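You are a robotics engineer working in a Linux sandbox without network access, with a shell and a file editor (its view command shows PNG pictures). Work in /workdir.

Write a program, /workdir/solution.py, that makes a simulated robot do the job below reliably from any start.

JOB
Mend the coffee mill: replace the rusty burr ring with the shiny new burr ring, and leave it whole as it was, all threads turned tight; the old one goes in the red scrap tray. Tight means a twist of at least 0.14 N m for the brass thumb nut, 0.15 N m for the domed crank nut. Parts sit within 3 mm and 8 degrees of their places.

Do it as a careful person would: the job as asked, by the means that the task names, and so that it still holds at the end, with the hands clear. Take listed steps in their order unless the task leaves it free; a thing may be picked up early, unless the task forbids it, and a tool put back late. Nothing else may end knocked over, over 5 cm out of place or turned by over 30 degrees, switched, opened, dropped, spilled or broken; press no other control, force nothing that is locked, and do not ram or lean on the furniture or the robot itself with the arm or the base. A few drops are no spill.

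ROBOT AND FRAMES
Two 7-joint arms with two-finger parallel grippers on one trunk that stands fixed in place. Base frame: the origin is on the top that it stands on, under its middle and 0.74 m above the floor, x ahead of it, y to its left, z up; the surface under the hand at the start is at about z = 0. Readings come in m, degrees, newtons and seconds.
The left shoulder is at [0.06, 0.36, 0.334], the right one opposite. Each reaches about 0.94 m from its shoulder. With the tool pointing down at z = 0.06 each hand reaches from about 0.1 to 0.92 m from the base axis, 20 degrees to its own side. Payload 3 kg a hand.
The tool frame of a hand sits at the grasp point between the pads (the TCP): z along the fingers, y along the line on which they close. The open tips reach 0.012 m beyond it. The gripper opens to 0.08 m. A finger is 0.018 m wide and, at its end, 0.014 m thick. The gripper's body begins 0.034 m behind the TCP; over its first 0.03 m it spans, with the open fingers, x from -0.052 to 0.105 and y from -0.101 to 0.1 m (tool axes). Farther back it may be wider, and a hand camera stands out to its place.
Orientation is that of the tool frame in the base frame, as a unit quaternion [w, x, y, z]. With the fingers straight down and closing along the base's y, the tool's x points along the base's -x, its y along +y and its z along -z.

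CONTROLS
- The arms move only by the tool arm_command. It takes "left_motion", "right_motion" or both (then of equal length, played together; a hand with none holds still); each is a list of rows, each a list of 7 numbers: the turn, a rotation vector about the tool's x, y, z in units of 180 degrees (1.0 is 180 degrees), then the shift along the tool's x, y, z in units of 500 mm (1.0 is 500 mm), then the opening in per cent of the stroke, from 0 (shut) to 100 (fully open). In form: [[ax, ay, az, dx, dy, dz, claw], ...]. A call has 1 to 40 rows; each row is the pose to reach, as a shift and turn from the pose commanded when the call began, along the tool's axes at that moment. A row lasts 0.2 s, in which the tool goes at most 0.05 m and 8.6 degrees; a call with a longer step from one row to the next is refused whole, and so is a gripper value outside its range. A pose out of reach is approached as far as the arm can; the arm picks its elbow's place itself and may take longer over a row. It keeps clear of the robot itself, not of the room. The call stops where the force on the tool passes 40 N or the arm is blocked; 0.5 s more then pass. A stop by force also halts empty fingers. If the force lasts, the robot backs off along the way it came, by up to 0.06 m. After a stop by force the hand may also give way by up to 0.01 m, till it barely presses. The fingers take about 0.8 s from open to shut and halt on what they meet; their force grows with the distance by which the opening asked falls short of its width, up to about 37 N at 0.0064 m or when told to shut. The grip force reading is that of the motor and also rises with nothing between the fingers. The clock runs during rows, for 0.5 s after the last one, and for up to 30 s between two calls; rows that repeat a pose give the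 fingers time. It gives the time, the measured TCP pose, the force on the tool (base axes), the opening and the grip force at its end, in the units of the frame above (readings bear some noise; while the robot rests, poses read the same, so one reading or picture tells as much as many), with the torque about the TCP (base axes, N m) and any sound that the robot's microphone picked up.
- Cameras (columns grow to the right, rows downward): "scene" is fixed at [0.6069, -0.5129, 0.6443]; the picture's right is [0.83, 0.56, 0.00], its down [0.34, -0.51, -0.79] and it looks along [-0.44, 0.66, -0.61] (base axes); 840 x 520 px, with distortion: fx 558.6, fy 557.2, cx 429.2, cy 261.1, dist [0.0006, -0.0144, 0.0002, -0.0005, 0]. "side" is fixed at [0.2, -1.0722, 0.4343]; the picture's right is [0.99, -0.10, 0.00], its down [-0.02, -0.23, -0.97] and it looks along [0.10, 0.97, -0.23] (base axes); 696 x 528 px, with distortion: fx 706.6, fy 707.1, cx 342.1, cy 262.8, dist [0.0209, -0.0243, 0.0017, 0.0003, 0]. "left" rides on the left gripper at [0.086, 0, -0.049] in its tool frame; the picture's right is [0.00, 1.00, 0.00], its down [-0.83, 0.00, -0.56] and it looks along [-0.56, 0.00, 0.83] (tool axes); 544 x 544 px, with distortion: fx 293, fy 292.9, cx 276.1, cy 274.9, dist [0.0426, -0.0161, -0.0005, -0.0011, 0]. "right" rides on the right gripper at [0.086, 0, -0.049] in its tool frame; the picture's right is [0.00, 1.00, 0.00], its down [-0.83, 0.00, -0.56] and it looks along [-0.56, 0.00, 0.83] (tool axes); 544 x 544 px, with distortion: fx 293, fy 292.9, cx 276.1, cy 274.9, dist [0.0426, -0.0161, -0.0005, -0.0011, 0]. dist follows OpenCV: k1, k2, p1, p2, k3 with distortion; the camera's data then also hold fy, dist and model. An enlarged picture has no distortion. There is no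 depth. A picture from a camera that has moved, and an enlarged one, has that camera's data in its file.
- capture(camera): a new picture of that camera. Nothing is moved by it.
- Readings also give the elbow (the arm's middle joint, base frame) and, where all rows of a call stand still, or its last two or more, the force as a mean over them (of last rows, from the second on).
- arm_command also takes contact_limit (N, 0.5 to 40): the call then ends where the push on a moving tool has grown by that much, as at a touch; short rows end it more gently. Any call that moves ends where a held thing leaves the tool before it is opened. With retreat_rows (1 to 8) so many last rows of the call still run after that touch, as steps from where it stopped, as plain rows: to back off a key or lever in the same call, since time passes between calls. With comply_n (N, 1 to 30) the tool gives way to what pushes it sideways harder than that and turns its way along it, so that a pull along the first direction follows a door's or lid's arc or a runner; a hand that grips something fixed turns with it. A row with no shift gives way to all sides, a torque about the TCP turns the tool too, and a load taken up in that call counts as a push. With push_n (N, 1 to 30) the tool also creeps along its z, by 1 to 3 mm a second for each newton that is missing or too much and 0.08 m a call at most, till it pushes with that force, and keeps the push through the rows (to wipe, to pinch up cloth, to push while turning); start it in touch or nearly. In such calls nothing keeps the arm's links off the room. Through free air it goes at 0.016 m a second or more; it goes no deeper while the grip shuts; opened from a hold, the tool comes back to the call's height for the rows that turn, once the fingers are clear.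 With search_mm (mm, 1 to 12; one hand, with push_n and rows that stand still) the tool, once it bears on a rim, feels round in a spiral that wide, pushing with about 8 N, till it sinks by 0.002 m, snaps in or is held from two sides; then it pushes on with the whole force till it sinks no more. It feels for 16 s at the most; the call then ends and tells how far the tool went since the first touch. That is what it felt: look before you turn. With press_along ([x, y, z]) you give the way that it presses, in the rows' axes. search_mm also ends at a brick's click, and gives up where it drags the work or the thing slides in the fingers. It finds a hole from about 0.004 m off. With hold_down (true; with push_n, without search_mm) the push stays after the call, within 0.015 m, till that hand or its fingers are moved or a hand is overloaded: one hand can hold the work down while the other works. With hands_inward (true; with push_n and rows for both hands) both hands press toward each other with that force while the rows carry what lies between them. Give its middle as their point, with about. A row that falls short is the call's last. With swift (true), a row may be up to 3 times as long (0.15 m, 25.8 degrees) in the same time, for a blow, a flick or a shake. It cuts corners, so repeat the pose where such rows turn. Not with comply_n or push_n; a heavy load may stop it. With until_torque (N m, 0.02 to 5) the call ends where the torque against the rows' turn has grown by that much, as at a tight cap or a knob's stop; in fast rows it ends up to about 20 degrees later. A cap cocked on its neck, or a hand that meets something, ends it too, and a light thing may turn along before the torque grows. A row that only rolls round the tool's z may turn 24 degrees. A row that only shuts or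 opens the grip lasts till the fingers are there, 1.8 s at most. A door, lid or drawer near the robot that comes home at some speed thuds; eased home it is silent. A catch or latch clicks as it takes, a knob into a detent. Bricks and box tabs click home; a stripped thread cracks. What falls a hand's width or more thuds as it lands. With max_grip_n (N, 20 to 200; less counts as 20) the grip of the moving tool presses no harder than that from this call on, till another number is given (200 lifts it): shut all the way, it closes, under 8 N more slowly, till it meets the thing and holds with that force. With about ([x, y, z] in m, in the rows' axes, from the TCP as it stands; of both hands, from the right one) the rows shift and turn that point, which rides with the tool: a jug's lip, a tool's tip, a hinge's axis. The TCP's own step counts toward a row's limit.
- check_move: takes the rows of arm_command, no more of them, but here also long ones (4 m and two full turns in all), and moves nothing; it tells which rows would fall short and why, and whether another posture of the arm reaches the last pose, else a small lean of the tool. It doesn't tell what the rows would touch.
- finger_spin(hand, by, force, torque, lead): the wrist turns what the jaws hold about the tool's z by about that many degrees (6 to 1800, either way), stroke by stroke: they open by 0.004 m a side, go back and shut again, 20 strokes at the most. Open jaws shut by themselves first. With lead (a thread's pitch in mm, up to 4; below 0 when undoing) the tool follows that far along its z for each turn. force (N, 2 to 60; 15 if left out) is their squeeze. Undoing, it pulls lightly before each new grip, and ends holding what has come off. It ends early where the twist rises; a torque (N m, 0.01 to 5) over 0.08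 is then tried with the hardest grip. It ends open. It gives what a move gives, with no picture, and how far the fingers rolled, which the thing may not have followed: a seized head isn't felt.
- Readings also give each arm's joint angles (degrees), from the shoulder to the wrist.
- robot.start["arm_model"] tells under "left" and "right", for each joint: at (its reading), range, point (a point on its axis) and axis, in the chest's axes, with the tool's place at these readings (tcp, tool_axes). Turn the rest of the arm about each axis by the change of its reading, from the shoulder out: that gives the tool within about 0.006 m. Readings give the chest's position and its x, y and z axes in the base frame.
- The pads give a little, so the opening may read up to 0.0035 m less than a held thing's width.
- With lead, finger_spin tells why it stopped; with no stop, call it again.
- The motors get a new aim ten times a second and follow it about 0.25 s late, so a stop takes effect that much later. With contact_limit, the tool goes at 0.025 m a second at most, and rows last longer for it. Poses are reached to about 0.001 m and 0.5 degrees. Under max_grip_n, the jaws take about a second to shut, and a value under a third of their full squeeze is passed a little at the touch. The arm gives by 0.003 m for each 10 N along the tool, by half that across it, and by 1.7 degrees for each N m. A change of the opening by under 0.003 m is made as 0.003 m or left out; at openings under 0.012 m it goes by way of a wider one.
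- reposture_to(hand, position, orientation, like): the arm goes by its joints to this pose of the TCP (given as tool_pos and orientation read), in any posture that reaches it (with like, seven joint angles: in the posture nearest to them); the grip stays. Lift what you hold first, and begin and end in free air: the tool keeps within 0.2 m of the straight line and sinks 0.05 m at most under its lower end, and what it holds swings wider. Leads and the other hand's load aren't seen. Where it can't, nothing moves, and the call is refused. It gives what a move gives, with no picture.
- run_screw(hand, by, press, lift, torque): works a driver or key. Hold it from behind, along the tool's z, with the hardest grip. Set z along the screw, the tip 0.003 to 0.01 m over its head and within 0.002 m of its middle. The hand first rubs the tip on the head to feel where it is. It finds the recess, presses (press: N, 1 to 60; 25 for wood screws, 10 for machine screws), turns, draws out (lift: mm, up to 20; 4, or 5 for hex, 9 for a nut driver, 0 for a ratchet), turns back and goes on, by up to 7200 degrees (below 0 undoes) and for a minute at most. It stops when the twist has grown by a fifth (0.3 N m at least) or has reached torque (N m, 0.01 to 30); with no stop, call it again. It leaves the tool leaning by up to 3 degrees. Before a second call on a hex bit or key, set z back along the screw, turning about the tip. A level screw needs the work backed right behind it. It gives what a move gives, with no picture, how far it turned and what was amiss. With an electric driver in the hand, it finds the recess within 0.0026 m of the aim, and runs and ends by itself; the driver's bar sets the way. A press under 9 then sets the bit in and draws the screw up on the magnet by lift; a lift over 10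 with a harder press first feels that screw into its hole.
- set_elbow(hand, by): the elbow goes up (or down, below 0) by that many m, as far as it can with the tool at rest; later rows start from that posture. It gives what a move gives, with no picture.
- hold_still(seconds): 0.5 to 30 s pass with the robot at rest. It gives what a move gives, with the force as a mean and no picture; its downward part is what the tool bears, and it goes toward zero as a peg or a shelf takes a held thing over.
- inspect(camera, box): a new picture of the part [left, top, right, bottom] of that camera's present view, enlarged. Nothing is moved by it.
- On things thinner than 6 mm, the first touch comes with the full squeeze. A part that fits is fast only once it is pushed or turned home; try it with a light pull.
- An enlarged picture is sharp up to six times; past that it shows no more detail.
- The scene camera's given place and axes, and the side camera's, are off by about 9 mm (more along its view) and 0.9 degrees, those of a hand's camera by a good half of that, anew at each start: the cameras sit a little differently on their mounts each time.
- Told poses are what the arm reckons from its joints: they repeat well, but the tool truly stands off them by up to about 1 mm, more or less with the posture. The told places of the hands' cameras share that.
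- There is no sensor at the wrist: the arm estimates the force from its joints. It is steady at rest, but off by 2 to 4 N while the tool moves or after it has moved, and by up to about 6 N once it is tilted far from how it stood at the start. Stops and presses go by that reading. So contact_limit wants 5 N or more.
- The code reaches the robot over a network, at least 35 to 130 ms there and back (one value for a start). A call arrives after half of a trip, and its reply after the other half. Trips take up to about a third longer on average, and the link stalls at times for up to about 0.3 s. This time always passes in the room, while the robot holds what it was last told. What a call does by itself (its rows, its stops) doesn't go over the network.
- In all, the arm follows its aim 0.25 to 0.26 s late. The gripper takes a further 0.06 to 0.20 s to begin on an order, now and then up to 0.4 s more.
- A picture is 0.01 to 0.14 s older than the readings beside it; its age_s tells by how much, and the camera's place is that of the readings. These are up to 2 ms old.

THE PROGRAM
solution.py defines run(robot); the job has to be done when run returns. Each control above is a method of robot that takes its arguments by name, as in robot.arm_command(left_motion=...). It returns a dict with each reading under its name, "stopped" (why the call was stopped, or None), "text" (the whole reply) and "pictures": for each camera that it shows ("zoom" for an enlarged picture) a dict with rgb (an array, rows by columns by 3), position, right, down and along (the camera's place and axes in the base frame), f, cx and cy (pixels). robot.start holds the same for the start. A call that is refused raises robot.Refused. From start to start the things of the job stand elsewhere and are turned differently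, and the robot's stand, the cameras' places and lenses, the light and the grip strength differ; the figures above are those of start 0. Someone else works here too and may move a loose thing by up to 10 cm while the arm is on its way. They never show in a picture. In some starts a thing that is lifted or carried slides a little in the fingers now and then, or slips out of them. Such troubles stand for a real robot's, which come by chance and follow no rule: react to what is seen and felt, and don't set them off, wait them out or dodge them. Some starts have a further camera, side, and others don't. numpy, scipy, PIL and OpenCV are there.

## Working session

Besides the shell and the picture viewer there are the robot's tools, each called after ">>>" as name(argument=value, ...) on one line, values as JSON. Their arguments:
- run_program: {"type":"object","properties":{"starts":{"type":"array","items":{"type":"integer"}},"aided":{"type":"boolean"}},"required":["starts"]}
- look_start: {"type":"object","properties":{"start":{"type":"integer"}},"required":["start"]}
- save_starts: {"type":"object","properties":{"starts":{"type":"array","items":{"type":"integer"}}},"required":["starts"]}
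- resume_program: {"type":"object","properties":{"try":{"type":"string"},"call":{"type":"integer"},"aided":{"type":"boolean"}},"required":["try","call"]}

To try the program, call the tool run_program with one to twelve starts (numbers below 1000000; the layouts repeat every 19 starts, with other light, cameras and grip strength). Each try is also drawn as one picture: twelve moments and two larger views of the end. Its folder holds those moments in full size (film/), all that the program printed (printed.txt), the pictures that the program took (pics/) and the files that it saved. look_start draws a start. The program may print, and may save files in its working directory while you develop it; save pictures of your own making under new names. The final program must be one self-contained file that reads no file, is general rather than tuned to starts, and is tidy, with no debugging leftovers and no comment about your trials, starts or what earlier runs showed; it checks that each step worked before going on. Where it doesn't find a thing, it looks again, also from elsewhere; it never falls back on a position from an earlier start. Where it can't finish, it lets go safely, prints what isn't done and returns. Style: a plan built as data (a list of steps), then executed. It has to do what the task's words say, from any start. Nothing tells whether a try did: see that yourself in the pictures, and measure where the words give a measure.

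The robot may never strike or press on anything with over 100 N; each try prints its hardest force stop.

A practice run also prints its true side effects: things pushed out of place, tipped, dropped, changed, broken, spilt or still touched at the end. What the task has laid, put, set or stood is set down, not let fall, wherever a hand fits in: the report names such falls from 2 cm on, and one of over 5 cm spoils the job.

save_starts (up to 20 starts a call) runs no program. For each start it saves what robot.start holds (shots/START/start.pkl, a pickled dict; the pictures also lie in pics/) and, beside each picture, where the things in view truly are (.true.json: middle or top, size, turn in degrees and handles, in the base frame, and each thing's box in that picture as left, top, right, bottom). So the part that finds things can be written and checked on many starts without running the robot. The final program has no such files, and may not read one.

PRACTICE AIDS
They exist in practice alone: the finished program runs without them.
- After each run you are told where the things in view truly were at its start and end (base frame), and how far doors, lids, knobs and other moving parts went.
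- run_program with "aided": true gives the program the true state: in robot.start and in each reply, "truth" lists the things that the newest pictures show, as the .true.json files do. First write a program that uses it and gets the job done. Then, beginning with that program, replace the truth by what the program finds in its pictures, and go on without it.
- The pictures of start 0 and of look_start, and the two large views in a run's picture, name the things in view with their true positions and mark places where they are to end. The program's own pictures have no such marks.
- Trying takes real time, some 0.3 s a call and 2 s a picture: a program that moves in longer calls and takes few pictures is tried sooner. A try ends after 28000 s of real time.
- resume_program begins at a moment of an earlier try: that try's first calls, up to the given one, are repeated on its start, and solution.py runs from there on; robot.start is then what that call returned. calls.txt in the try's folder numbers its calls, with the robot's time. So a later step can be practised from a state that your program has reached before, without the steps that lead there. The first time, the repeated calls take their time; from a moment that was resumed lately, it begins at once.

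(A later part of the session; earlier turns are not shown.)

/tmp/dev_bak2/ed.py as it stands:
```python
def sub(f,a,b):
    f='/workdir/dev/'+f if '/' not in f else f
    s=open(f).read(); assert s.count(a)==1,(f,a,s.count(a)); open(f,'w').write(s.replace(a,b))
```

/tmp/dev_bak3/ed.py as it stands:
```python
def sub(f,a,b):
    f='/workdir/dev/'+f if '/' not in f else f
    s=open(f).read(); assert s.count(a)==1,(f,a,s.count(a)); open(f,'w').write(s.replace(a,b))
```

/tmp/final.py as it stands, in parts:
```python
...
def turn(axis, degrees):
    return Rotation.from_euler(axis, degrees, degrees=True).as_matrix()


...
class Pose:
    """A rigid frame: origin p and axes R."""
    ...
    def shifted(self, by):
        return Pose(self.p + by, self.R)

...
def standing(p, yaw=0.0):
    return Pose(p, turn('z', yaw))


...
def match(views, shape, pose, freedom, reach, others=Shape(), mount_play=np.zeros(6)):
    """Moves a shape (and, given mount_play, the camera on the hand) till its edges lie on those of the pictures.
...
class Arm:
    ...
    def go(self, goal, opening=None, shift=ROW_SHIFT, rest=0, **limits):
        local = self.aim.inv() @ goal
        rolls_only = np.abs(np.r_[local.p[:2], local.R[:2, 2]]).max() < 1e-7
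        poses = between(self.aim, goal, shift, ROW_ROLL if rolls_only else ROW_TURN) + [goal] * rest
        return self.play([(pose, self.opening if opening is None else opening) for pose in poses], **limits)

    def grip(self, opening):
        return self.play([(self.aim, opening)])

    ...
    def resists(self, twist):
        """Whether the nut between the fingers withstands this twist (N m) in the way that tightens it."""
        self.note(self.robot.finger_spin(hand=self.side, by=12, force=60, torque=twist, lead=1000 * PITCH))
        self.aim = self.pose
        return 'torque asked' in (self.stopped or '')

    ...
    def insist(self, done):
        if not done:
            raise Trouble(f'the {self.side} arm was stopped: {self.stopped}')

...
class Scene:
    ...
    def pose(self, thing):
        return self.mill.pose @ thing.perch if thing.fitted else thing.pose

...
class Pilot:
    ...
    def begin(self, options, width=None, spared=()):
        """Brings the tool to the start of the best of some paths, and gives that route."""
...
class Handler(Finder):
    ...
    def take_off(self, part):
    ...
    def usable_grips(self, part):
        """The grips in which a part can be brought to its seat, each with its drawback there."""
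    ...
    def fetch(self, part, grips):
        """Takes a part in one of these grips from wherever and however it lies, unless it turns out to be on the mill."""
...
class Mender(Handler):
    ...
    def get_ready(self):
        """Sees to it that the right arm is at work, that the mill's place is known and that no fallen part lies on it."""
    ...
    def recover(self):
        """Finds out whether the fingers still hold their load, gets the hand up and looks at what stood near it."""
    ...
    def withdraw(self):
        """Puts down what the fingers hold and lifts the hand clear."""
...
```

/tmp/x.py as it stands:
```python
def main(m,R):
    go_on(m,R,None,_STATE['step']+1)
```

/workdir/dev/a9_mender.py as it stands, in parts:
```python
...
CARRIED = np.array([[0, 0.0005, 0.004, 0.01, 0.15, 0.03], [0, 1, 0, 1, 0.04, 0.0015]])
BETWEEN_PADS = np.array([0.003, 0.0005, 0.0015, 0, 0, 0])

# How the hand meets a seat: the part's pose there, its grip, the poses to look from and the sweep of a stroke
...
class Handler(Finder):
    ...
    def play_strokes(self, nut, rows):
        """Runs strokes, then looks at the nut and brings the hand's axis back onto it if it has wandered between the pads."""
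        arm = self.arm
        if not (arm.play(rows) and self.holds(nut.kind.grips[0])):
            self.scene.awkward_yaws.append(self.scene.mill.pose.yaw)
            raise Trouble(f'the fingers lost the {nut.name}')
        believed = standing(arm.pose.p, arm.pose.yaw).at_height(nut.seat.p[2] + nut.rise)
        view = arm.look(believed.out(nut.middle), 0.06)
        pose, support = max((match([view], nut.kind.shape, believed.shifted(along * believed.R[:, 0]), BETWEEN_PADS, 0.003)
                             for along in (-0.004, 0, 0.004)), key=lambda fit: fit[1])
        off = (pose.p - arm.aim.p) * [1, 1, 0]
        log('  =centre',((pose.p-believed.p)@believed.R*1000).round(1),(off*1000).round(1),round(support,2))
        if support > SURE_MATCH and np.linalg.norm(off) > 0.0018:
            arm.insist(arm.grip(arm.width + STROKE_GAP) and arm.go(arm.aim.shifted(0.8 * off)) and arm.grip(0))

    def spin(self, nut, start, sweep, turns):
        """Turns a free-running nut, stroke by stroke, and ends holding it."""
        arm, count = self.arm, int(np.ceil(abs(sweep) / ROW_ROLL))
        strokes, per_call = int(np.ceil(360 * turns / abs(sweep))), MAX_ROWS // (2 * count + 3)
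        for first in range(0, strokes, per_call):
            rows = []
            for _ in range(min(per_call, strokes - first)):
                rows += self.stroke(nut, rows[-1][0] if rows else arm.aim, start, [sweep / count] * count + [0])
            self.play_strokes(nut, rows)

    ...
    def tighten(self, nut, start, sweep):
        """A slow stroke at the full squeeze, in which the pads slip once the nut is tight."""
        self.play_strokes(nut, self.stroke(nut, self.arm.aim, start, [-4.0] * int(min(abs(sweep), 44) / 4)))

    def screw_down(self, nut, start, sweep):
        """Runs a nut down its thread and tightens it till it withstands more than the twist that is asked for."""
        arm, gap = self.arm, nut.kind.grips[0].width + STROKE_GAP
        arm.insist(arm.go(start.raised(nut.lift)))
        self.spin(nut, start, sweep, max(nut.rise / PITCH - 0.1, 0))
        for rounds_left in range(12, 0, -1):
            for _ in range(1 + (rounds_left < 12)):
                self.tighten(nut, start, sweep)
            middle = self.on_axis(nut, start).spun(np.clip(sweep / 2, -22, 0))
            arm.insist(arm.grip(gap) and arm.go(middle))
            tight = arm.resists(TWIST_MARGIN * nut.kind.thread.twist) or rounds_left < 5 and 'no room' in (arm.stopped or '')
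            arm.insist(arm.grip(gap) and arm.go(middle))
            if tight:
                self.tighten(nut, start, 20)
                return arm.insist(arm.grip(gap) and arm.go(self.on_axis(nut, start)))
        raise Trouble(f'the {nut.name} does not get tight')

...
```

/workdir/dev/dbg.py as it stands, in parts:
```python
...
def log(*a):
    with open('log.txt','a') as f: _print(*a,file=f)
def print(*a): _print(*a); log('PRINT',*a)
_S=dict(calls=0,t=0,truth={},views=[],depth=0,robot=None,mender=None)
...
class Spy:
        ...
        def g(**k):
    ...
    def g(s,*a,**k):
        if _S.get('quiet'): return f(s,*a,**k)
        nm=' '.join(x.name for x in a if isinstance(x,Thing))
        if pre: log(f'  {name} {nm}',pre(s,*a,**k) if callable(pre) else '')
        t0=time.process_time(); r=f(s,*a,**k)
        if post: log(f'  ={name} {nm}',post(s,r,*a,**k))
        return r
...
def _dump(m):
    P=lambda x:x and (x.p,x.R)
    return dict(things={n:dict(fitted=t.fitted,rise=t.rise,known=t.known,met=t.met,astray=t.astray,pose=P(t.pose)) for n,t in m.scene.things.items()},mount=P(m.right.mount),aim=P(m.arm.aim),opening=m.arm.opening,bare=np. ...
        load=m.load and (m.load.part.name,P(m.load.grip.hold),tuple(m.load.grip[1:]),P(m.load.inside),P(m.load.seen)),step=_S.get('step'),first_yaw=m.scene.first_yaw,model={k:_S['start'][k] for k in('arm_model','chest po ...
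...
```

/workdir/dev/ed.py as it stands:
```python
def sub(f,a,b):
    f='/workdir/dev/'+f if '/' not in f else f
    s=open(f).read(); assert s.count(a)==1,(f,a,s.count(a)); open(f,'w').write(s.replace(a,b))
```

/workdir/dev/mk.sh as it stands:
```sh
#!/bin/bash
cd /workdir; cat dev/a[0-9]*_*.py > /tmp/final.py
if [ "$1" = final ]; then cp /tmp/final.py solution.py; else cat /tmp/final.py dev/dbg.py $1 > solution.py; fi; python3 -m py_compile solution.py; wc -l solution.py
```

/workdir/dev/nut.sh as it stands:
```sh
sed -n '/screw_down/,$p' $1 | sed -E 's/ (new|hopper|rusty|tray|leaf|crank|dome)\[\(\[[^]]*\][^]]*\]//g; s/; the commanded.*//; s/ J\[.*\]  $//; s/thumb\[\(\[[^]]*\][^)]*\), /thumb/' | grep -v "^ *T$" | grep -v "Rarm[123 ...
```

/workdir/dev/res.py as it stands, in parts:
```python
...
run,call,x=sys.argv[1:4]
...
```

```bash
cd /workdir; bash dev/nut.sh runs/049_start6/log.txt
```

```text
  screw_down second thumb nut 
    #34 t1047.9 Rarm30 p[0.2223, 0.2184, 0.1137] F[-1.7, 0.3, -0.1] Tz0.0 w0.0207 g40.2
        T thumb([0.222, 0.217, 0.108], -38.0, 0)]
  =centre [-0.   0.4  0.7] [ 0.3  0.7 -0. ] 0.8
    #36 t1058.0 Rarm33 p[0.2223, 0.2186, 0.1136] F[-1.2, 2.6, -0.8] Tz0.06 w0.0211 g40.3
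        T thumb([0.222, 0.217, 0.107], 38.0, 0)]
  =centre [0.5 0.5 0.7] [ 0.4  0.3 -0. ] 0.83
    #38 t1068.2 Rarm33 p[0.2223, 0.2184, 0.1136] F[-1.0, 0.6, -1.0] Tz0.13 w0.0207 g39.9
        T thumb([0.222, 0.217, 0.107], 111.0, 0)]
  =centre [-0.3  0.3  0.9] [ 0.3  1.  -0. ] 0.78
    #40 t1078.2 Rarm33 p[0.2223, 0.2179, 0.1138] F[-2.2, -1.0, -0.9] Tz0.13 w0.0211 g40.1
        T thumb([0.222, 0.217, 0.106], -175.0, 0)]
  =centre [-0.5  0.6  1. ] [ 0.5  0.6 -0. ] 0.75
    #42 t1088.5 Rarm33 p[0.2223, 0.2179, 0.1138] F[-1.7, -0.5, -1.3] Tz0.11 w0.0207 g39.4
        T thumb([0.222, 0.217, 0.105], -102.0, 0)]
  =centre [-0.8  0.4  0.7] [ 0.4  0.9 -0. ] 0.73
    #44 t1098.1 Rarm33 p[0.2221, 0.218, 0.1138] F[-1.6, -0.1, -0.7] Tz0.11 w0.0211 g39.6
        T thumb([0.222, 0.217, 0.104], -28.0, 0)]
  =centre [-0.4  0.6  0.7] [ 0.3  0.6 -0. ] 0.76
    #46 t1108.1 Rarm33 p[0.2221, 0.2186, 0.1134] F[0.1, 3.0, 0.0] Tz0.09 w0.0207 g39.6
        T box[([0.274, 0.173, 0.087], -86.0, 0)] thumb([0.222, 0.217, 0.103], 44.0, 0)]
  =centre [-0.3  0.4  0.6] [ 0.1  1.1 -0. ] 0.71
    #48 t1115.2 Rarm22 p[0.2219, 0.2175, 0.1138] F[-2.3, 1.0, 0.0] Tz0.21 w0.0207 g40.3
        T box[([0.274, 0.173, 0.087], -85.0, 0)] thumb([0.222, 0.217, 0.103], -133.0, 0)]
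  =centre [-1.   0.6  0.7] [ 0.1  0.8 -0. ] 0.7
    #50 t1120.6 Rarm17 p[0.2221, 0.2179, 0.1138] F[-0.2, -0.8, -0.5] Tz0.4 w0.0207 g39.6
        T thumb([0.222, 0.217, 0.103], -142.0, 0)]
  =centre [ 4.4  0.  -0.2] [ 3.3 -2.4 -0. ] 0.05
    #54 t1134.7 Rfin0 p[0.2222, 0.2177, 0.1132] F[-0.3, -0.1, -0.4] Tz0.2 w0.033 g0.1 J[74, 27, 0, 116, 0, 36, -90] the twist at the wrist rose to the
  =resists  0.182 True
    #57 t1139.6 Rarm8 p[0.2224, 0.2171, 0.1139] F[-0.3, -0.4, -1.3] Tz0.43 w0.0207 g40.5
        T box[([0.273, 0.173, 0.087], -85.0, 0)] thumb([0.221, 0.216, 0.103], -142.0, 0)]
        T thumb([0.221, 0.216, 0.103], -143.0, 0)]
  =centre [-0.9  0.1  0.9] [-0.7 -0.4 -0. ] 0.21
    #65 t1146.5 Rarm4 p[0.2755, 0.174, 0.26] F[-2.0, 0.4, -0.7] Tz0.19 w0.0296 g0.0
  =best_match coffee mill (0.2744,0.1737,0.0000|-85.5,0.0) ([64, 66], 0.65) was (0.2753,0.1739,0.0000|-85.6,0.0)
  =confirm second thumb nut [-0.2  0.   1.7][-1.5  0.4  0. ] ([64, 66, 67], 0.79)
PRINT The mill is mended.
END 1149.0 68
```

```bash
cd /workdir; cat > /tmp/e5.py <<'EOF'
exec(open('/workdir/dev/ed.py').read())
s=open('/workdir/dev/a9_mender.py').read()
a=s.index("        believed = standing(arm.pose.p, arm.pose.yaw)"); b=s.index("    def spin(self")
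s=s[:a]+'''        drawn = (arm.pose.p - arm.aim.p) * [1, 1, 0]
        if np.linalg.norm(drawn) > 0.0015:
            arm.insist(arm.go(arm.aim.shifted(0.6 * drawn)))

'''+s[b:]
open('/workdir/dev/a9_mender.py','w').write(s)
sub('a9_mender.py','''"""Runs strokes, then looks at the nut and brings the hand's axis back onto it if it has wandered between the pads."""''','''"""Runs strokes, and gives way to the nut if it draws the hand sideways."""''')
sub('a9_mender.py','''BETWEEN_PADS = np.array([0.003, 0.0005, 0.0015, 0, 0, 0])
''','')
sub('a9_mender.py','''        for rounds_left in range(12, 0, -1):
            for _ in range(1 + (rounds_left < 12)):
                self.tighten(nut, start, sweep)
''','''        for tries in range(12):
            for _ in range(2 if tries else 1):
                self.tighten(nut, start, sweep)
''')
sub('a9_mender.py',"or rounds_left < 5 and 'no room'","or tries > 7 and 'no room'")
EOF
python3 /tmp/e5.py; sed -n '/def screw_down/,/off the mill/p' dev/a9_mender.py; grep -c "resists.*False" runs/04[5-7]*/log.txt; grep -B0 "STEP" runs/047_start68/log.txt
```

```text
    def screw_down(self, nut, start, sweep):
        """Runs a nut down its thread and tightens it till it withstands more than the twist that is asked for."""
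        arm, gap = self.arm, nut.kind.grips[0].width + STROKE_GAP
        arm.insist(arm.go(start.raised(nut.lift)))
        self.spin(nut, start, sweep, max(nut.rise / PITCH - 0.1, 0))
        for tries in range(12):
            for _ in range(2 if tries else 1):
                self.tighten(nut, start, sweep)
            middle = self.on_axis(nut, start).spun(np.clip(sweep / 2, -22, 0))
            arm.insist(arm.grip(gap) and arm.go(middle))
            tight = arm.resists(TWIST_MARGIN * nut.kind.thread.twist) or tries > 7 and 'no room' in (arm.stopped or '')
            arm.insist(arm.grip(gap) and arm.go(middle))
            if tight:
                self.tighten(nut, start, 20)
                return arm.insist(arm.grip(gap) and arm.go(self.on_axis(nut, start)))
        raise Trouble(f'the {nut.name} does not get tight')

    # ---- off the mill and onto it
runs/045_start49/log.txt:0
runs/045_start50/log.txt:0
runs/045_start53/log.txt:0
runs/045_start60/log.txt:0
runs/045_start67/log.txt:5
runs/046_start5/log.txt:1
runs/046_start50/log.txt:0
runs/046_start53/log.txt:1
runs/046_start6/log.txt:1
runs/046_start60/log.txt:0
runs/047_start60/log.txt:4
runs/047_start68/log.txt:0
runs/047_start69/log.txt:0
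runs/047_start71/log.txt:0
STEP survey  call 0 t0
--
STEP lay_aside domed nut call 39 t47.7
--
STEP lay_aside crank call 77 t151.2
--
STEP lay_aside first thumb nut call 104 t188.1
--
STEP lay_aside second thumb nut call 144 t316.2
--
STEP lay_aside hopper call 184 t446.0
--
STEP scrap rusty burr ring call 212 t486.8
--
STEP refit new burr ring call 244 t530.0
--
STEP refit hopper call 275 t572.4
--
STEP refit first thumb nut call 311 t630.5
--
STEP refit second thumb nut call 370 t791.0
--
STEP turn_back  call 428 t947.2
STEP refit crank call 428 t947.2
--
STEP refit domed nut call 468 t995.9
--
STEP square_up crank call 524 t1137.3
--
STEP refit domed nut call 545 t1165.1
--
STEP square_up crank call 578 t1222.9
--
STEP scrap rusty burr ring call 599 t1248.9
```

```bash
cd /workdir; cat > dev/drop.py <<'EOF'
def main(m,R):
    rng=np.random.default_rng(SEED); part=m.scene.things[NAME]; home=part.pose.p.copy()
    for i,(share,tilt,height) in enumerate(DROPS+[(None,0,0)]):
        c0,t0,ok=_S['calls'],time.time(),False
        for a in range(8):
            try:
                m.get_ready()
                if not m.load:
                    if part.fitted: m.take_off(part)
                    else: m.fetch(part,m.usable_grips(part))
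                if m.load and m.load.grip.fits: ok=True; break
            except (Trouble,R.Refused) as e: log('PRINT',e); m.recover()
        print('RESULT',i,ok,'attempts',a,'calls',c0,_S['calls'],f'{time.time()-t0:.0f}s'); pickle.dump(_dump(m),open(f"state_{_S['calls']}.pkl",'wb'))
        if not ok or share is None: break
        place=home+share*(m.scene.mill.pose.p-home)+rng.normal(0,0.012,3); place[2]=height
        m.begin([(rng.random()*0.5,[Pose(place,turn('z',yaw)@turn('y',tilt)@m.load.grip.hold.R)],None) for yaw in range(0,360,30)])
        m.arm.grip(0.08); R.hold_still(seconds=2); log('DROPPED',share,tilt,place.round(3))
        m.recover(); part.shifts=0; pickle.dump(_dump(m),open(f"state_{_S['calls']}.pkl",'wb'))
    m.withdraw()
EOF
cat > dev/droptest.sh <<'EOF'
# try call name seed drops
cd /workdir; (echo "NAME='$3'; SEED=$4; DROPS=$5"; cat dev/drop.py) > /tmp/x.py; python3 dev/res.py $1 $2 /tmp/x.py
EOF
cat > dev/dl.sh <<'EOF'
# log part-key
grep -v "^ *#.*g[0-9.]* J[^a-z]*$" $1 | grep -v "travel\|=ease_if\|=check_load\|=lower" | awk -v k="$2" '/^ *T /{ if (match($0,k"\\[\\([^)]*\\)(, \\([^)]*\\))?\\]")) { s=substr($0,RSTART,RLENGTH); gsub(/[\[\]]/,"",s); pend=s }; next } { if (pend!="" && pend!=last && ($0 ~ /=locate|=best|PRINT|RESULT/)) { print "      T " pend; last=pend }; print }' | sed -E 's/ J\[[^]]*\]//; s/; the commanded pose.*//; s/np.float64//' | grep -v "changed by as much" | cut -c1-${3:-150}
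EOF
bash dev/droptest.sh 047_start68 311 'first thumb nut' 1 '[(0.1,20,0.26),(0.3,60,0.2),(0.75,15,0.26),(1.0,10,0.26),(0.2,40,0.26)]'
```

```text
2050 solution.py
```

>>> resume_program(try="047_start68", call=311, aided=true)

```text
start 68: the program ran to its end; ended at 1716 s after 757 calls; force stops 0; side effects: none; picture: runs/050_start68/film.png
truly, at the start (base frame, m): coffee mill box middle [0.271, 0.345, 0.087], turned -133.0 degrees; grounds drawer middle [0.26, 0.356, 0.031], turned -133.0 degrees; shiny new burr ring middle [0.381, 0.139, 0.011], turned 0.0 degrees; copper hopper middle [0.271, 0.345, 0.118], turned -88.0 degrees; mill crank middle [0.244, 0.316, 0.166], turned -133.0 degrees; brass thumb nut middle [0.274, 0.277, 0.103], turned -133.0 degrees; brass thumb nut middle [0.269, 0.413, 0.103], turned -133.0 degrees; domed crank nut middle [0.271, 0.345, 0.171], turned -133.0 degrees; rusty burr ring middle [0.271, 0.345, 0.093], turned -133.0 degrees; scrap top [0.168, 0.023, 0.004], turned -121.0 degrees; leaflet middle [0.562, 0.236, 0.133], turned -94.0 degrees
truly, at the end (base frame, m): coffee mill box middle [0.271, 0.344, 0.087], turned -131.0 degrees; shiny new burr ring middle [0.27, 0.344, 0.093], turned -131.0 degrees; copper hopper middle [0.27, 0.344, 0.118], turned -86.0 degrees; mill crank middle [0.519, -0.309, 0.019], turned 60.0 degrees; brass thumb nut middle [0.353, 0.071, 0.011], turned 10.0 degrees; brass thumb nut middle [0.292, 0.039, 0.008], turned -179.0 degrees; domed crank nut middle [0.328, -0.021, 0.01], turned 117.0 degrees; rusty burr ring middle [0.167, 0.02, 0.015], turned -121.0 degrees; scrap top [0.168, 0.023, 0.004], turned -121.0 degrees
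RESULT 0 True attempts 0 calls 0 14 12s
RESULT 1 True attempts 1 calls 23 109 116s
RESULT 2 True attempts 0 calls 119 173 78s
RESULT 3 False attempts 7 calls 182 754 715s
```

```bash
cd /workdir; bash dev/dl.sh runs/050_start68/log.txt thumb | head -150
```

```text
  =ease_of_taking first thumb nut 1 grips 1.96 0
  pick_up first thumb nut 
      T thumb(0.256, 0.111, 0.008, 141.0, 0), (0.292, 0.039, 0.008, -179.0, 0)
  =best_match first thumb nut (0.2547,0.1124,0.0000|90.2,0.0) ([6, 8], 0.72) was (0.2557,0.1124,0.0000|90.2,0.0)
      T thumb(0.255, 0.111, 0.038, 140.0, 0), (0.292, 0.039, 0.008, -179.0, 0)
PRINT RESULT 0 True attempts 0 calls 0 14 12s
DROPPED 0.1 20 [0.261 0.145 0.26 ]
  recover  
  find first thumb nut 
  hunt first thumb nut 
      T thumb(0.442, 0.086, 0.008, -54.0, 180), (0.292, 0.039, 0.008, -179.0, 0)
  =locate first thumb nut at [0.263 0.145 0.   ] (0.2197,0.0773,0.0000|0.0,0.0) mid [0.2197 0.0773 0.008 ] ([29, 31], (0.01)) 5s
  =guesses first thumb nut ['(0.4360,0.0880,0.0000|0.0,0.0)', '(0.7680,-0.0600,0.0000|0.0,0.0)', '(0.7640,-0.0240,0.0000|0.0,0.0)']
  =locate first thumb nut at [0.436 0.088 0.   ] (0.4417,0.0868,0.0159|-174.9,178.3) mid [0.4419 0.0867 0.0079] ([52, 54], (0.71)) 4s
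  shift first thumb nut 
  =ease_of_taking first thumb nut 144 grips 0.15 0
  =ease_of_taking first thumb nut 144 grips 0.16 1
  change_arms  
  calibrate  
PRINT the hand finds no way there
  recover  
  change_arms  
  shift first thumb nut 
  =ease_of_taking first thumb nut 144 grips 0.15 0
  =ease_of_taking first thumb nut 144 grips 0.16 1
  pick_up first thumb nut 
  =best_match first thumb nut (0.4405,0.0869,0.0185|-177.2,177.8) ([69], 0.79) was (0.4417,0.0868,0.0159|-174.9,178.3)
  =locate first thumb nut at [0.442 0.087 0.008] (0.4406,0.0869,0.0184|-172.3,177.7) mid [0.4409 0.0868 0.0104] ([69], (0.76)) 2s
  park  
  find first thumb nut 
  hunt first thumb nut 
      T thumb(0.35, 0.061, 0.008, 44.0, 180), (0.292, 0.039, 0.008, -179.0, 0)
  =locate first thumb nut at [0.353 0.076 0.   ] (0.3481,0.0618,0.0000|0.0,0.0) mid [0.3481 0.0618 0.008 ] ([93, 95], (0.74)) 5s
  =ease_of_taking first thumb nut 1 grips 1.97 0
  pick_up first thumb nut 
  =best_match first thumb nut (0.3490,0.0601,0.0000|0.0,0.0) ([101, 103], 0.46) was (0.3481,0.0618,0.0000|0.0,0.0)
  =best_match first thumb nut (0.3490,0.0601,0.0000|-6.0,0.0) ([101, 103], 0.48) was (0.3481,0.0618,0.0000|0.0,0.0)
  =locate first thumb nut at [0.348 0.062 0.008] (0.3490,0.0602,0.0000|0.0,0.0) mid [0.349  0.0602 0.008 ] ([101, 103], (0.68)) 3s
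      T thumb(0.35, 0.059, 0.038, 43.0, 180), (0.292, 0.039, 0.008, -179.0, 0)
PRINT RESULT 1 True attempts 1 calls 23 109 116s
DROPPED 0.3 60 [0.267 0.182 0.2  ]
  recover  
  find first thumb nut 
  hunt first thumb nut 
      T thumb(0.304, 0.184, 0.011, 93.0, 90), (0.292, 0.039, 0.008, -179.0, 0)
  =locate first thumb nut at [0.261 0.182 0.   ] (0.2948,0.1841,0.0116|-87.8,90.0) mid [0.3028 0.1845 0.0116] ([125, 127], (0.69)) 5s
  shift first thumb nut 
  =ease_of_taking first thumb nut 24 grips 1.28 0
  pick_up first thumb nut 
  =best_match first thumb nut (0.2953,0.1845,0.0152|-13.0,83.3) ([133], 0.73) was (0.2948,0.1841,0.0116|-87.8,90.0)
  =locate first thumb nut at [0.303 0.185 0.012] (0.3064,0.1858,0.0141|176.6,177.6) mid [0.3068 0.1856 0.0061] ([133], (0.39)) 2s
  park  
  find first thumb nut 
  hunt first thumb nut 
      T thumb(0.354, 0.071, 0.008, -120.0, 0), (0.292, 0.039, 0.008, -179.0, 0)
  =locate first thumb nut at [0.352 0.076 0.   ] (0.3539,0.0715,0.0000|-2.0,0.0) mid [0.3539 0.0715 0.008 ] ([157, 159], (0.87)) 5s
  =ease_of_taking first thumb nut 1 grips 1.97 0
  pick_up first thumb nut 
  =best_match first thumb nut (0.3546,0.0723,0.0000|-2.0,0.0) ([165, 167], 0.74) was (0.3539,0.0715,0.0000|-2.0,0.0)
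  =locate first thumb nut at [0.354 0.072 0.008] (0.3546,0.0723,0.0000|-0.5,0.0) mid [0.3546 0.0723 0.008 ] ([165, 167], (0.61)) 4s
      T thumb(0.354, 0.071, 0.038, -120.0, 0), (0.292, 0.039, 0.008, -179.0, 0)
PRINT RESULT 2 True attempts 0 calls 119 173 78s
DROPPED 0.75 15 [0.265 0.312 0.26 ]
  recover  
  find first thumb nut 
  hunt first thumb nut 
      T thumb(0.258, 0.209, 0.011, -46.0, 90), (0.292, 0.039, 0.008, -179.0, 0)
  =locate first thumb nut at [0.27  0.344 0.11 ] (0.2834,0.3247,0.1536|10.5,92.6) mid [0.2754 0.3242 0.1532] ([188, 190], (0.3)) 6s
  =locate first thumb nut at [0.265 0.311 0.   ] (0.2953,0.2462,0.0087|-35.6,91.7) mid [0.2892 0.2515 0.0085] ([196, 198], (0.04)) 2s
  =guesses first thumb nut ['(0.2560,0.2080,0.0000|0.0,0.0)', '(0.7640,0.5800,0.0000|0.0,0.0)', '(0.7680,-0.0480,0.0000|0.0,0.0)']
  =locate first thumb nut at [0.256 0.208 0.   ] (0.2625,0.2146,0.0111|-16.0,90.3) mid [0.2568 0.209  0.0111] ([219, 221], (0.66)) 4s
  shift first thumb nut 
  =ease_of_taking first thumb nut 24 grips 1.40 0
  pick_up first thumb nut 
  =best_match first thumb nut (0.2640,0.2148,0.0132|-116.3,83.6) ([227], 0.79) was (0.2625,0.2146,0.0111|-16.0,90.3)
  =locate first thumb nut at [0.257 0.209 0.011] (0.2638,0.2147,0.0131|-139.2,82.2) mid [0.2581 0.2091 0.0142] ([227], (0.76)) 1s
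  park  
  find first thumb nut 
  hunt first thumb nut 
      T thumb(0.351, 0.075, 0.011, -82.0, 44), (0.292, 0.039, 0.008, -179.0, 0)
  =locate first thumb nut at [0.352 0.076 0.   ] (0.3580,0.0816,0.0107|-133.8,88.0) mid [0.3509 0.0777 0.0109] ([251, 253], (0.31)) 5s
  =guesses first thumb nut ['(0.3480,0.0720,0.0000|0.0,0.0)', '(0.7680,-0.0520,0.0000|0.0,0.0)', '(0.7680,-0.1080,0.0000|0.0,0.0)']
  =locate first thumb nut at [0.348 0.072 0.   ] (0.3483,0.0770,0.0019|0.6,10.5) mid [0.3497 0.0768 0.0097] ([274, 276], (0.29)) 5s
  =locate first thumb nut at [0.472 0.076 0.   ] (0.4368,0.0452,0.0127|-176.5,95.2) mid [0.4447 0.0447 0.012 ] ([282, 284], (0.05)) 3s
  =locate first thumb nut at [0.412 0.18  0.   ] (0.4510,0.1579,0.0114|-95.6,89.9) mid [0.4584 0.1548 0.0114] ([290, 292], (0.1)) 5s
  =locate first thumb nut at [0.292 0.18  0.   ] (0.2866,0.2471,0.0000|0.0,0.0) mid [0.2866 0.2471 0.008 ] ([298, 300], (0.06)) 5s
  =locate first thumb nut at [0.232 0.076 0.   ] (0.2348,0.0600,0.0113|-73.8,89.4) mid [0.2311 0.0529 0.0113] ([306, 308], (0.25)) 5s
  =locate first thumb nut at [ 0.292 -0.028  0.   ] (0.2977,0.0270,0.0000|0.0,0.0) mid [0.2977 0.027  0.008 ] ([314, 316], (0.13)) 5s
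  =locate first thumb nut at [ 0.412 -0.028  0.   ] (0.4543,0.0437,0.0000|2.8,0.0) mid [0.4543 0.0437 0.008 ] ([322, 324], (0.15)) 5s
  shift first thumb nut 
  =ease_of_taking first thumb nut 24 grips 1.33 0
  pick_up first thumb nut 
  =best_match first thumb nut (0.3585,0.0817,0.0132|-10.2,94.7) ([330, 332], 0.37) was (0.3580,0.0816,0.0107|-133.8,88.0)
  =best_match first thumb nut (0.3585,0.0817,0.0132|-19.7,94.8) ([330, 332], 0.36) was (0.3580,0.0816,0.0107|-133.8,88.0)
  =locate first thumb nut at [0.351 0.078 0.011] (0.3410,0.0757,0.0124|-168.0,98.8) mid [0.3488 0.0772 0.0112] ([330, 332], (0.28)) 4s
  park  
  find first thumb nut 
  hunt first thumb nut 
      T thumb(0.353, 0.071, 0.011, 10.0, 44), (0.292, 0.039, 0.008, -179.0, 0)
  =locate first thumb nut at [0.352 0.076 0.   ] (0.3582,0.0647,0.0115|-87.2,92.0) mid [0.3532 0.0709 0.0113] ([356, 358], (0.39)) 5s
  shift first thumb nut 
  =ease_of_taking first thumb nut 24 grips 1.08 0
  pick_up first thumb nut 
  =best_match first thumb nut (0.3598,0.0662,0.0142|-43.3,106.6) ([364], 0.39) was (0.3582,0.0647,0.0115|-87.2,92.0)
  =best_match first thumb nut (0.3605,0.0670,0.0168|-33.6,107.9) ([364], 0.56) was (0.3582,0.0647,0.0115|-87.2,92.0)
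  =locate first thumb nut at [0.353 0.071 0.011] (0.3486,0.0615,0.0130|-153.3,91.4) mid [0.3514 0.069  0.0128] ([364], (0.35)) 2s
PRINT the first thumb nut has moved
  recover  
  find domed nut 
  =best_match domed nut (0.3262,-0.0217,0.0000|90.2,0.0) ([372], 0.55) was (0.3276,-0.0205,0.0000|90.2,0.0)
  find first thumb nut 
  hunt first thumb nut 
  =locate first thumb nut at [0.354 0.071 0.   ] (0.3525,0.0715,0.0000|0.0,0.0) mid [0.3525 0.0715 0.008 ] ([378, 380], (0.27)) 5s
  =guesses first thumb nut ['(0.3480,0.0720,0.0000|0.0,0.0)', '(0.7680,-0.0520,0.0000|0.0,0.0)', '(0.7680,-0.0160,0.0000|0.0,0.0)']
  =locate first thumb nut at [0.348 0.072 0.   ] (0.3582,0.0649,0.0107|155.7,89.6) mid [0.3532 0.0712 0.0108] ([401, 403], (0.37)) 5s
  =locate first thumb nut at [0.474 0.071 0.   ] (0.4603,0.0161,0.0116|-111.5,92.7) mid [0.4615 0.024  0.0113] ([409, 411], (0.07)) 3s
  =locate first thumb nut at [0.414 0.175 0.   ] (0.4518,0.1636,0.0109|164.4,92.5) mid [0.4595 0.1616 0.0105] ([417, 419], (0.09)) 5s
  =locate first thumb nut at [0.294 0.175 0.   ] (0.2729,0.2472,0.0000|0.0,0.0) mid [0.2729 0.2472 0.008 ] ([425, 427], (0.07)) 5s
  =locate first thumb nut at [0.234 0.071 0.   ] (0.1735,0.0961,0.0116|58.2,91.2) mid [0.1694 0.0892 0.0114] ([433, 435], (0.1)) 4s
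  =locate first thumb nut at [ 0.294 -0.033  0.   ] (0.2967,0.0271,0.0056|-5.4,4.7) mid [0.2967 0.0265 0.0136] ([441, 443], (0.2)) 5s
  =locate first thumb nut at [ 0.414 -0.033  0.   ] (0.4540,0.0401,0.0000|0.0,0.0) mid [0.454  0.0401 0.008 ] ([449, 451], (0.11)) 5s
  find second thumb nut 
  =best_match second thumb nut (0.2905,0.0385,0.0000|119.9,0.0) ([456], 0.96) was (0.2916,0.0403,0.0000|119.9,0.0)
  shift first thumb nut 
  =ease_of_taking first thumb nut 24 grips 1.15 0
  pick_up first thumb nut 
  =best_match first thumb nut (0.3590,0.0632,0.0112|129.4,87.7) ([462], 0.28) was (0.3582,0.0649,0.0107|155.7,89.6)
  =best_match first thumb nut (0.3590,0.0628,0.0136|142.9,86.6) ([462], 0.29) was (0.3582,0.0649,0.0107|155.7,89.6)
  =locate first thumb nut at [0.353 0.071 0.011] (0.3528,0.0722,0.0000|0.0,0.0) mid [0.3528 0.0722 0.008 ] ([462], (0.28)) 2s
PRINT the first thumb nut is not where it was
  recover  
  find domed nut 
  =best_match domed nut (0.3263,-0.0219,0.0000|90.2,0.0) ([470], 0.53) was (0.3262,-0.0217,0.0000|90.2,0.0)
  find second thumb nut 
  =best_match second thumb nut (0.2903,0.0385,0.0000|119.9,0.0) ([475], 0.96) was (0.2905,0.0385,0.0000|119.9,0.0)
  find first thumb nut 
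  hunt first thumb nut 
  =locate first thumb nut at [0.353 0.071 0.   ] (0.3591,0.0670,0.0084|-48.7,90.8) mid [0.3538 0.073  0.0083] ([481, 483], (0.41)) 5s
  shift first thumb nut 
  =ease_of_taking first thumb nut 24 grips 1.11 0
  pick_up first thumb nut 
  =best_match first thumb nut (0.3597,0.0665,0.0135|-38.5,107.2) ([489], 0.4) was (0.3591,0.0670,0.0084|-48.7,90.8)
  =best_match first thumb nut (0.3606,0.0679,0.0162|-28.5,109.5) ([489], 0.55) was (0.3591,0.0670,0.0084|-48.7,90.8)
  =locate first thumb nut at [0.354 0.073 0.008] (0.3532,0.0732,0.0000|0.0,0.0) mid [0.3532 0.0732 0.008 ] ([489], (0.32)) 2s
PRINT the first thumb nut has moved
  recover  
  find domed nut 
  =best_match domed nut (0.3263,-0.0219,0.0000|90.2,0.0) ([497], 0.53) was (0.3263,-0.0219,0.0000|90.2,0.0)
  find first thumb nut 
  hunt first thumb nut 
```

```bash
cd /workdir; mkdir -p /tmp/dev_bak4 && cp dev/*.py dev/*.sh /tmp/dev_bak4/; wc -l dev/a[0-9]*_*.py; cat dev/a1_frames.py dev/a2_shapes.py
```

```text
  107 dev/a1_frames.py
  136 dev/a2_shapes.py
  152 dev/a3_sight.py
   97 dev/a4_search.py
  169 dev/a5_reach.py
  114 dev/a6_arm.py
  122 dev/a7_things.py
  361 dev/a8_worker.py
  646 dev/a9_mender.py
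 1904 total
"""Mend the coffee mill: strip it, swap the burr ring, build it up again and tighten the nuts."""
from collections import namedtuple
from contextlib import suppress
from functools import cached_property, partial
from itertools import product

import cv2
import numpy as np
from scipy.spatial import ConvexHull
from scipy.spatial.transform import Rotation

# ---------------------------------------------------------------- frames

UP = np.array([0.0, 0.0, 1.0])
FINGERS_DOWN = np.diag([-1.0, 1.0, -1.0])


def vec(x, y, z=0.0):
    return np.array([x, y, z], float)


def turn(axis, degrees):
    return Rotation.from_euler(axis, degrees, degrees=True).as_matrix()


def heading(degrees):
    return vec(np.cos(np.radians(degrees)), np.sin(np.radians(degrees)))


def bearing(v):
    return np.degrees(np.arctan2(v[1], v[0]))


def wrap(degrees, period=360.0):
    return (degrees + period / 2) % period - period / 2


def unit(v):
    return v / np.maximum(np.linalg.norm(v, axis=-1, keepdims=True), 1e-12)


def level_gap(a, b):
    return float(np.hypot(a[0] - b[0], a[1] - b[1]))


def rotvec(R):
    return Rotation.from_matrix(R).as_rotvec()


class Pose:
    """A rigid frame: origin p and axes R."""

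    def __init__(self, p, R=np.eye(3)):
        self.p, self.R = np.array(p, float), np.array(R, float)

    def __matmul__(self, other):
        return Pose(self.p + self.R @ other.p, self.R @ other.R)

    def inv(self):
        return Pose(-self.R.T @ self.p, self.R.T)

    def out(self, points):
        return np.asarray(points, float) @ self.R.T + self.p

    def into(self, points):
        return (np.asarray(points, float) - self.p) @ self.R

    def shifted(self, by):
        return Pose(self.p + by, self.R)

    def raised(self, dz):
        return self.shifted(dz * UP)

    def at_height(self, z):
        return self.raised(z - self.p[2])

    def spun(self, degrees):
        """Turned about the vertical through its own origin."""
        return Pose(self.p, turn('z', degrees) @ self.R)

    def nudged(self, twist):
        """Shifted and turned (a rotation vector) along its own axes."""
        return self @ Pose(twist[:3], Rotation.from_rotvec(twist[3:]).as_matrix())

    def toward(self, other, share):
        step = Rotation.from_rotvec(share * rotvec(self.R.T @ other.R)).as_matrix()
        return Pose(self.p + share * (other.p - self.p), self.R @ step)

    def angle_to(self, other):
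        return float(np.degrees(np.linalg.norm(rotvec(self.R.T @ other.R))))

    @property
    def yaw(self):
        return bearing(self.R[:, 0])

    @property
    def tilt(self):
        return float(np.degrees(np.arccos(np.clip(self.R[2, 2], -1, 1))))


def standing(p, yaw=0.0):
    return Pose(p, turn('z', yaw))


def tool(p, yaw, tilt=0.0):
    """Fingers down, the camera looking toward yaw; a positive tilt swings the camera up over the TCP."""
    return Pose(p, turn('z', yaw) @ FINGERS_DOWN @ turn('y', tilt))


# ---------------------------------------------------------------- shapes of the things

class Shape:
    """Convex pieces (corners, planes) and the edges that a picture can show (two ends, two face normals)."""

    def __init__(self, pieces=(), edges=()):
        self.pieces, self.edges = list(pieces), np.reshape(edges, (-1, 4, 3))

    def __add__(self, other):
        return Shape(self.pieces + other.pieces, np.concatenate([self.edges, other.edges]))

    def placed(self, pose):
        pieces = []
        for corners, planes in self.pieces:
            normals = planes[:, :3] @ pose.R.T
            pieces.append((pose.out(corners), np.c_[normals, planes[:, 3] - normals @ pose.p]))
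        return Shape(pieces, np.concatenate([pose.out(self.edges[:, :2]), self.edges[:, 2:] @ pose.R.T], 1))

    def at(self, x, y, z=0.0):
        return self.placed(Pose((x, y, z)))

    def plain(self):
        """The same bulk, with no edges to match."""
        return Shape(self.pieces)

    @property
    def corners(self):
        return np.concatenate([corners for corners, _ in self.pieces])

    def distance(self, points):
        """A lower bound of the distance from each point."""
        nearest = np.full(points.shape[:-1], np.inf)
        for corners, planes in self.pieces:
            gap = np.linalg.norm(points - np.clip(points, corners.min(0), corners.max(0)), axis=-1)
            near = gap < 0.14
            beyond = (points[near] @ planes[:, :3].T + planes[:, 3]).max(-1)
            gap[near] = np.where(beyond < 0, beyond, np.maximum(beyond, gap[near]))
            nearest = np.minimum(nearest, gap)
        return nearest

    def hides(self, points, eye):
        hidden = np.zeros(len(points), bool)
        for _, planes in self.pieces:
            near = points @ planes[:, :3].T + planes[:, 3] + 2e-4
            rise = planes[:, :3] @ eye + planes[:, 3] - near
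            crossing = -near / np.where(np.abs(rise) < 1e-9, 1e-9, rise)
            enters = np.where(rise < 0, crossing, 0).max(1, initial=0)
            hidden |= enters < np.where(rise >= 0, crossing, 1).min(1, initial=1)
        return hidden


def solid(corners):
    hull = ConvexHull(corners)
    normals = hull.equations[:, :3]
    edges = [[*hull.points[np.delete(hull.simplices[face], k)], normals[face], normals[other]]
             for face in range(len(normals)) for k, other in enumerate(hull.neighbors[face])
             if other > face and normals[face] @ normals[other] < 0.99999]
    return Shape([(hull.points[hull.vertices], np.unique(hull.equations.round(7), axis=0))], edges)


def layer(outline, z):
    return np.c_[outline, np.full(len(outline), z)]


def prism(outline, low, high):
    return solid(np.r_[layer(outline, low), layer(outline, high)])


def disc(radius, sides=32):
    return np.array([radius * heading(360 * i / sides)[:2] for i in range(sides)])


def oblong(length, width):
    return np.array([(1, 1), (-1, 1), (-1, -1), (1, -1)]) * [length / 2, width / 2]


def lathe(*profile, sides=32):
    """A convex body of revolution from (radius, height) pairs."""
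    return solid(np.concatenate([layer(disc(radius, sides), z) for radius, z in profile]))


def rod(a, b, radius):
    ends = Rotation.align_vectors([b - a], [UP])[0].apply(layer(disc(radius, 10), 0))
    return solid(np.r_[a + ends, b + ends])


def mark(outline, z):
    """The rim of a hole or hollow in a level face."""
    points = layer(outline, z)
    return Shape(edges=[[a, b, UP, -UP] for a, b in zip(points, np.roll(points, -1, 0))])


def mirrored(quarter):
    quarter = np.array(quarter)
    half = np.r_[quarter, quarter[::-1] * [-1, 1]]
    return np.r_[half, -half]


STUD_REACH, STUD_BEARING, PLATE_TOP = 0.068, 45.0, 0.090
STUDS = [STUD_REACH * heading(STUD_BEARING + half_turn) for half_turn in (0, 180)]
KNOB_REACH, PITCH, THREAD_LENGTH = 0.079, 0.001, 0.006

RING_OUTLINE = mirrored([(0.0228, 0.0), (0.0197, 0.0114), (0.0131, 0.018)])
RING = prism(RING_OUTLINE, 0, 0.022) + mark(disc(0.0138), 0.022)
THUMB_NUT = lathe((0.007, 0), (0.007, 0.005)) + lathe((0.0108, 0.004), (0.0108, 0.016)) + mark(disc(0.0033, 16), 0.016)
DOME_NUT = (lathe((0.0073, 0), (0.0073, 0.006)) + lathe((0.012, 0.0052), (0.012, 0.0139)) +
            lathe((0.011, 0.013), (0.011, 0.017), (0.004, 0.019)) + mark(disc(0.011), 0.017))
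KNOB = (lathe((0.0058, 0.005), (0.0058, 0.014), sides=16) + mark(disc(0.008), 0.038) +
        lathe((0.0058, 0.0127), (0.012, 0.019), (0.012, 0.0318), (0.008, 0.038)))
CRANK = (lathe((0.01, 0), (0.01, 0.014)) + mark(oblong(0.008, 0.008), 0.014) +
         prism(oblong(0.084, 0.0112), 0, 0.0053).at(0.042, 0) + KNOB.at(KNOB_REACH, 0))
CUP = lathe((0.028, 0.022), (0.031, 0.04), (0.0317, 0.056), sides=48)
HOPPER = (prism(mirrored([(0.0788, 0.0088), (0.0768, 0.0108)]), 0, 0.005) + lathe((0.0294, 0.004), (0.0294, 0.016)) +
          lathe((0.028, 0.016), (0.028, 0.022)).plain() + CUP +
          mark(disc(0.0289, 48), 0.056) + mark(disc(0.01), 0.0567) +
          mark(disc(0.0036, 16), 0.005).at(STUD_REACH, 0) + mark(disc(0.0036, 16), 0.005).at(-STUD_REACH, 0))
BOX = (prism(oblong(0.136, 0.136), 0, 0.008) + prism(oblong(0.116, 0.116), 0, 0.086) +
       prism(oblong(0.128, 0.128), 0.082, PLATE_TOP) + prism(oblong(0.016, 0.02), 0.023, 0.04).at(0, -0.066).plain() +
       lathe((0.005, 0.1), (0.005, 0.147), sides=16) + prism(oblong(0.007, 0.007), 0.146, 0.161) +
       lathe((0.003, 0.16), (0.003, 0.174), sides=16) +
       sum((lathe((0.003, 0.089), (0.003, 0.108), sides=16).at(*stud) for stud in STUDS), Shape()))
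TRAY_FLOOR = 0.004
TRAY = (Shape(edges=prism(mirrored([(0.065, 0.042), (0.0627, 0.0477), (0.057, 0.05)]), 0, 0.022).edges) +
        sum((prism(oblong(0.116, 0.003), 0, 0.022).at(0, side * 0.048) + prism(oblong(0.003, 0.086), 0, 0.022).at(side * 0.063, 0)
             for side in (-1, 1)), Shape()).plain())
LEAFLET = solid([(x, y, z) for x in (-0.21, 0.21) for y, z in ((0, 0), (0.139, 0.265), (0.193, 0))])


def finger_shape(width):
    """Both fingers in the tool frame."""
    pad = prism(oblong(0.018, 0.014), -0.0063, 0.009).at(0, 0.007)
    stem = solid(np.r_[layer(oblong(0.018, 0.012) + [0, 0.01], -0.006), layer(oblong(0.024, 0.024) + [0, 0.032], -0.04)])
    finger = (pad + stem).plain().at(0, width / 2)
    return finger + finger.placed(standing(np.zeros(3), 180))
```

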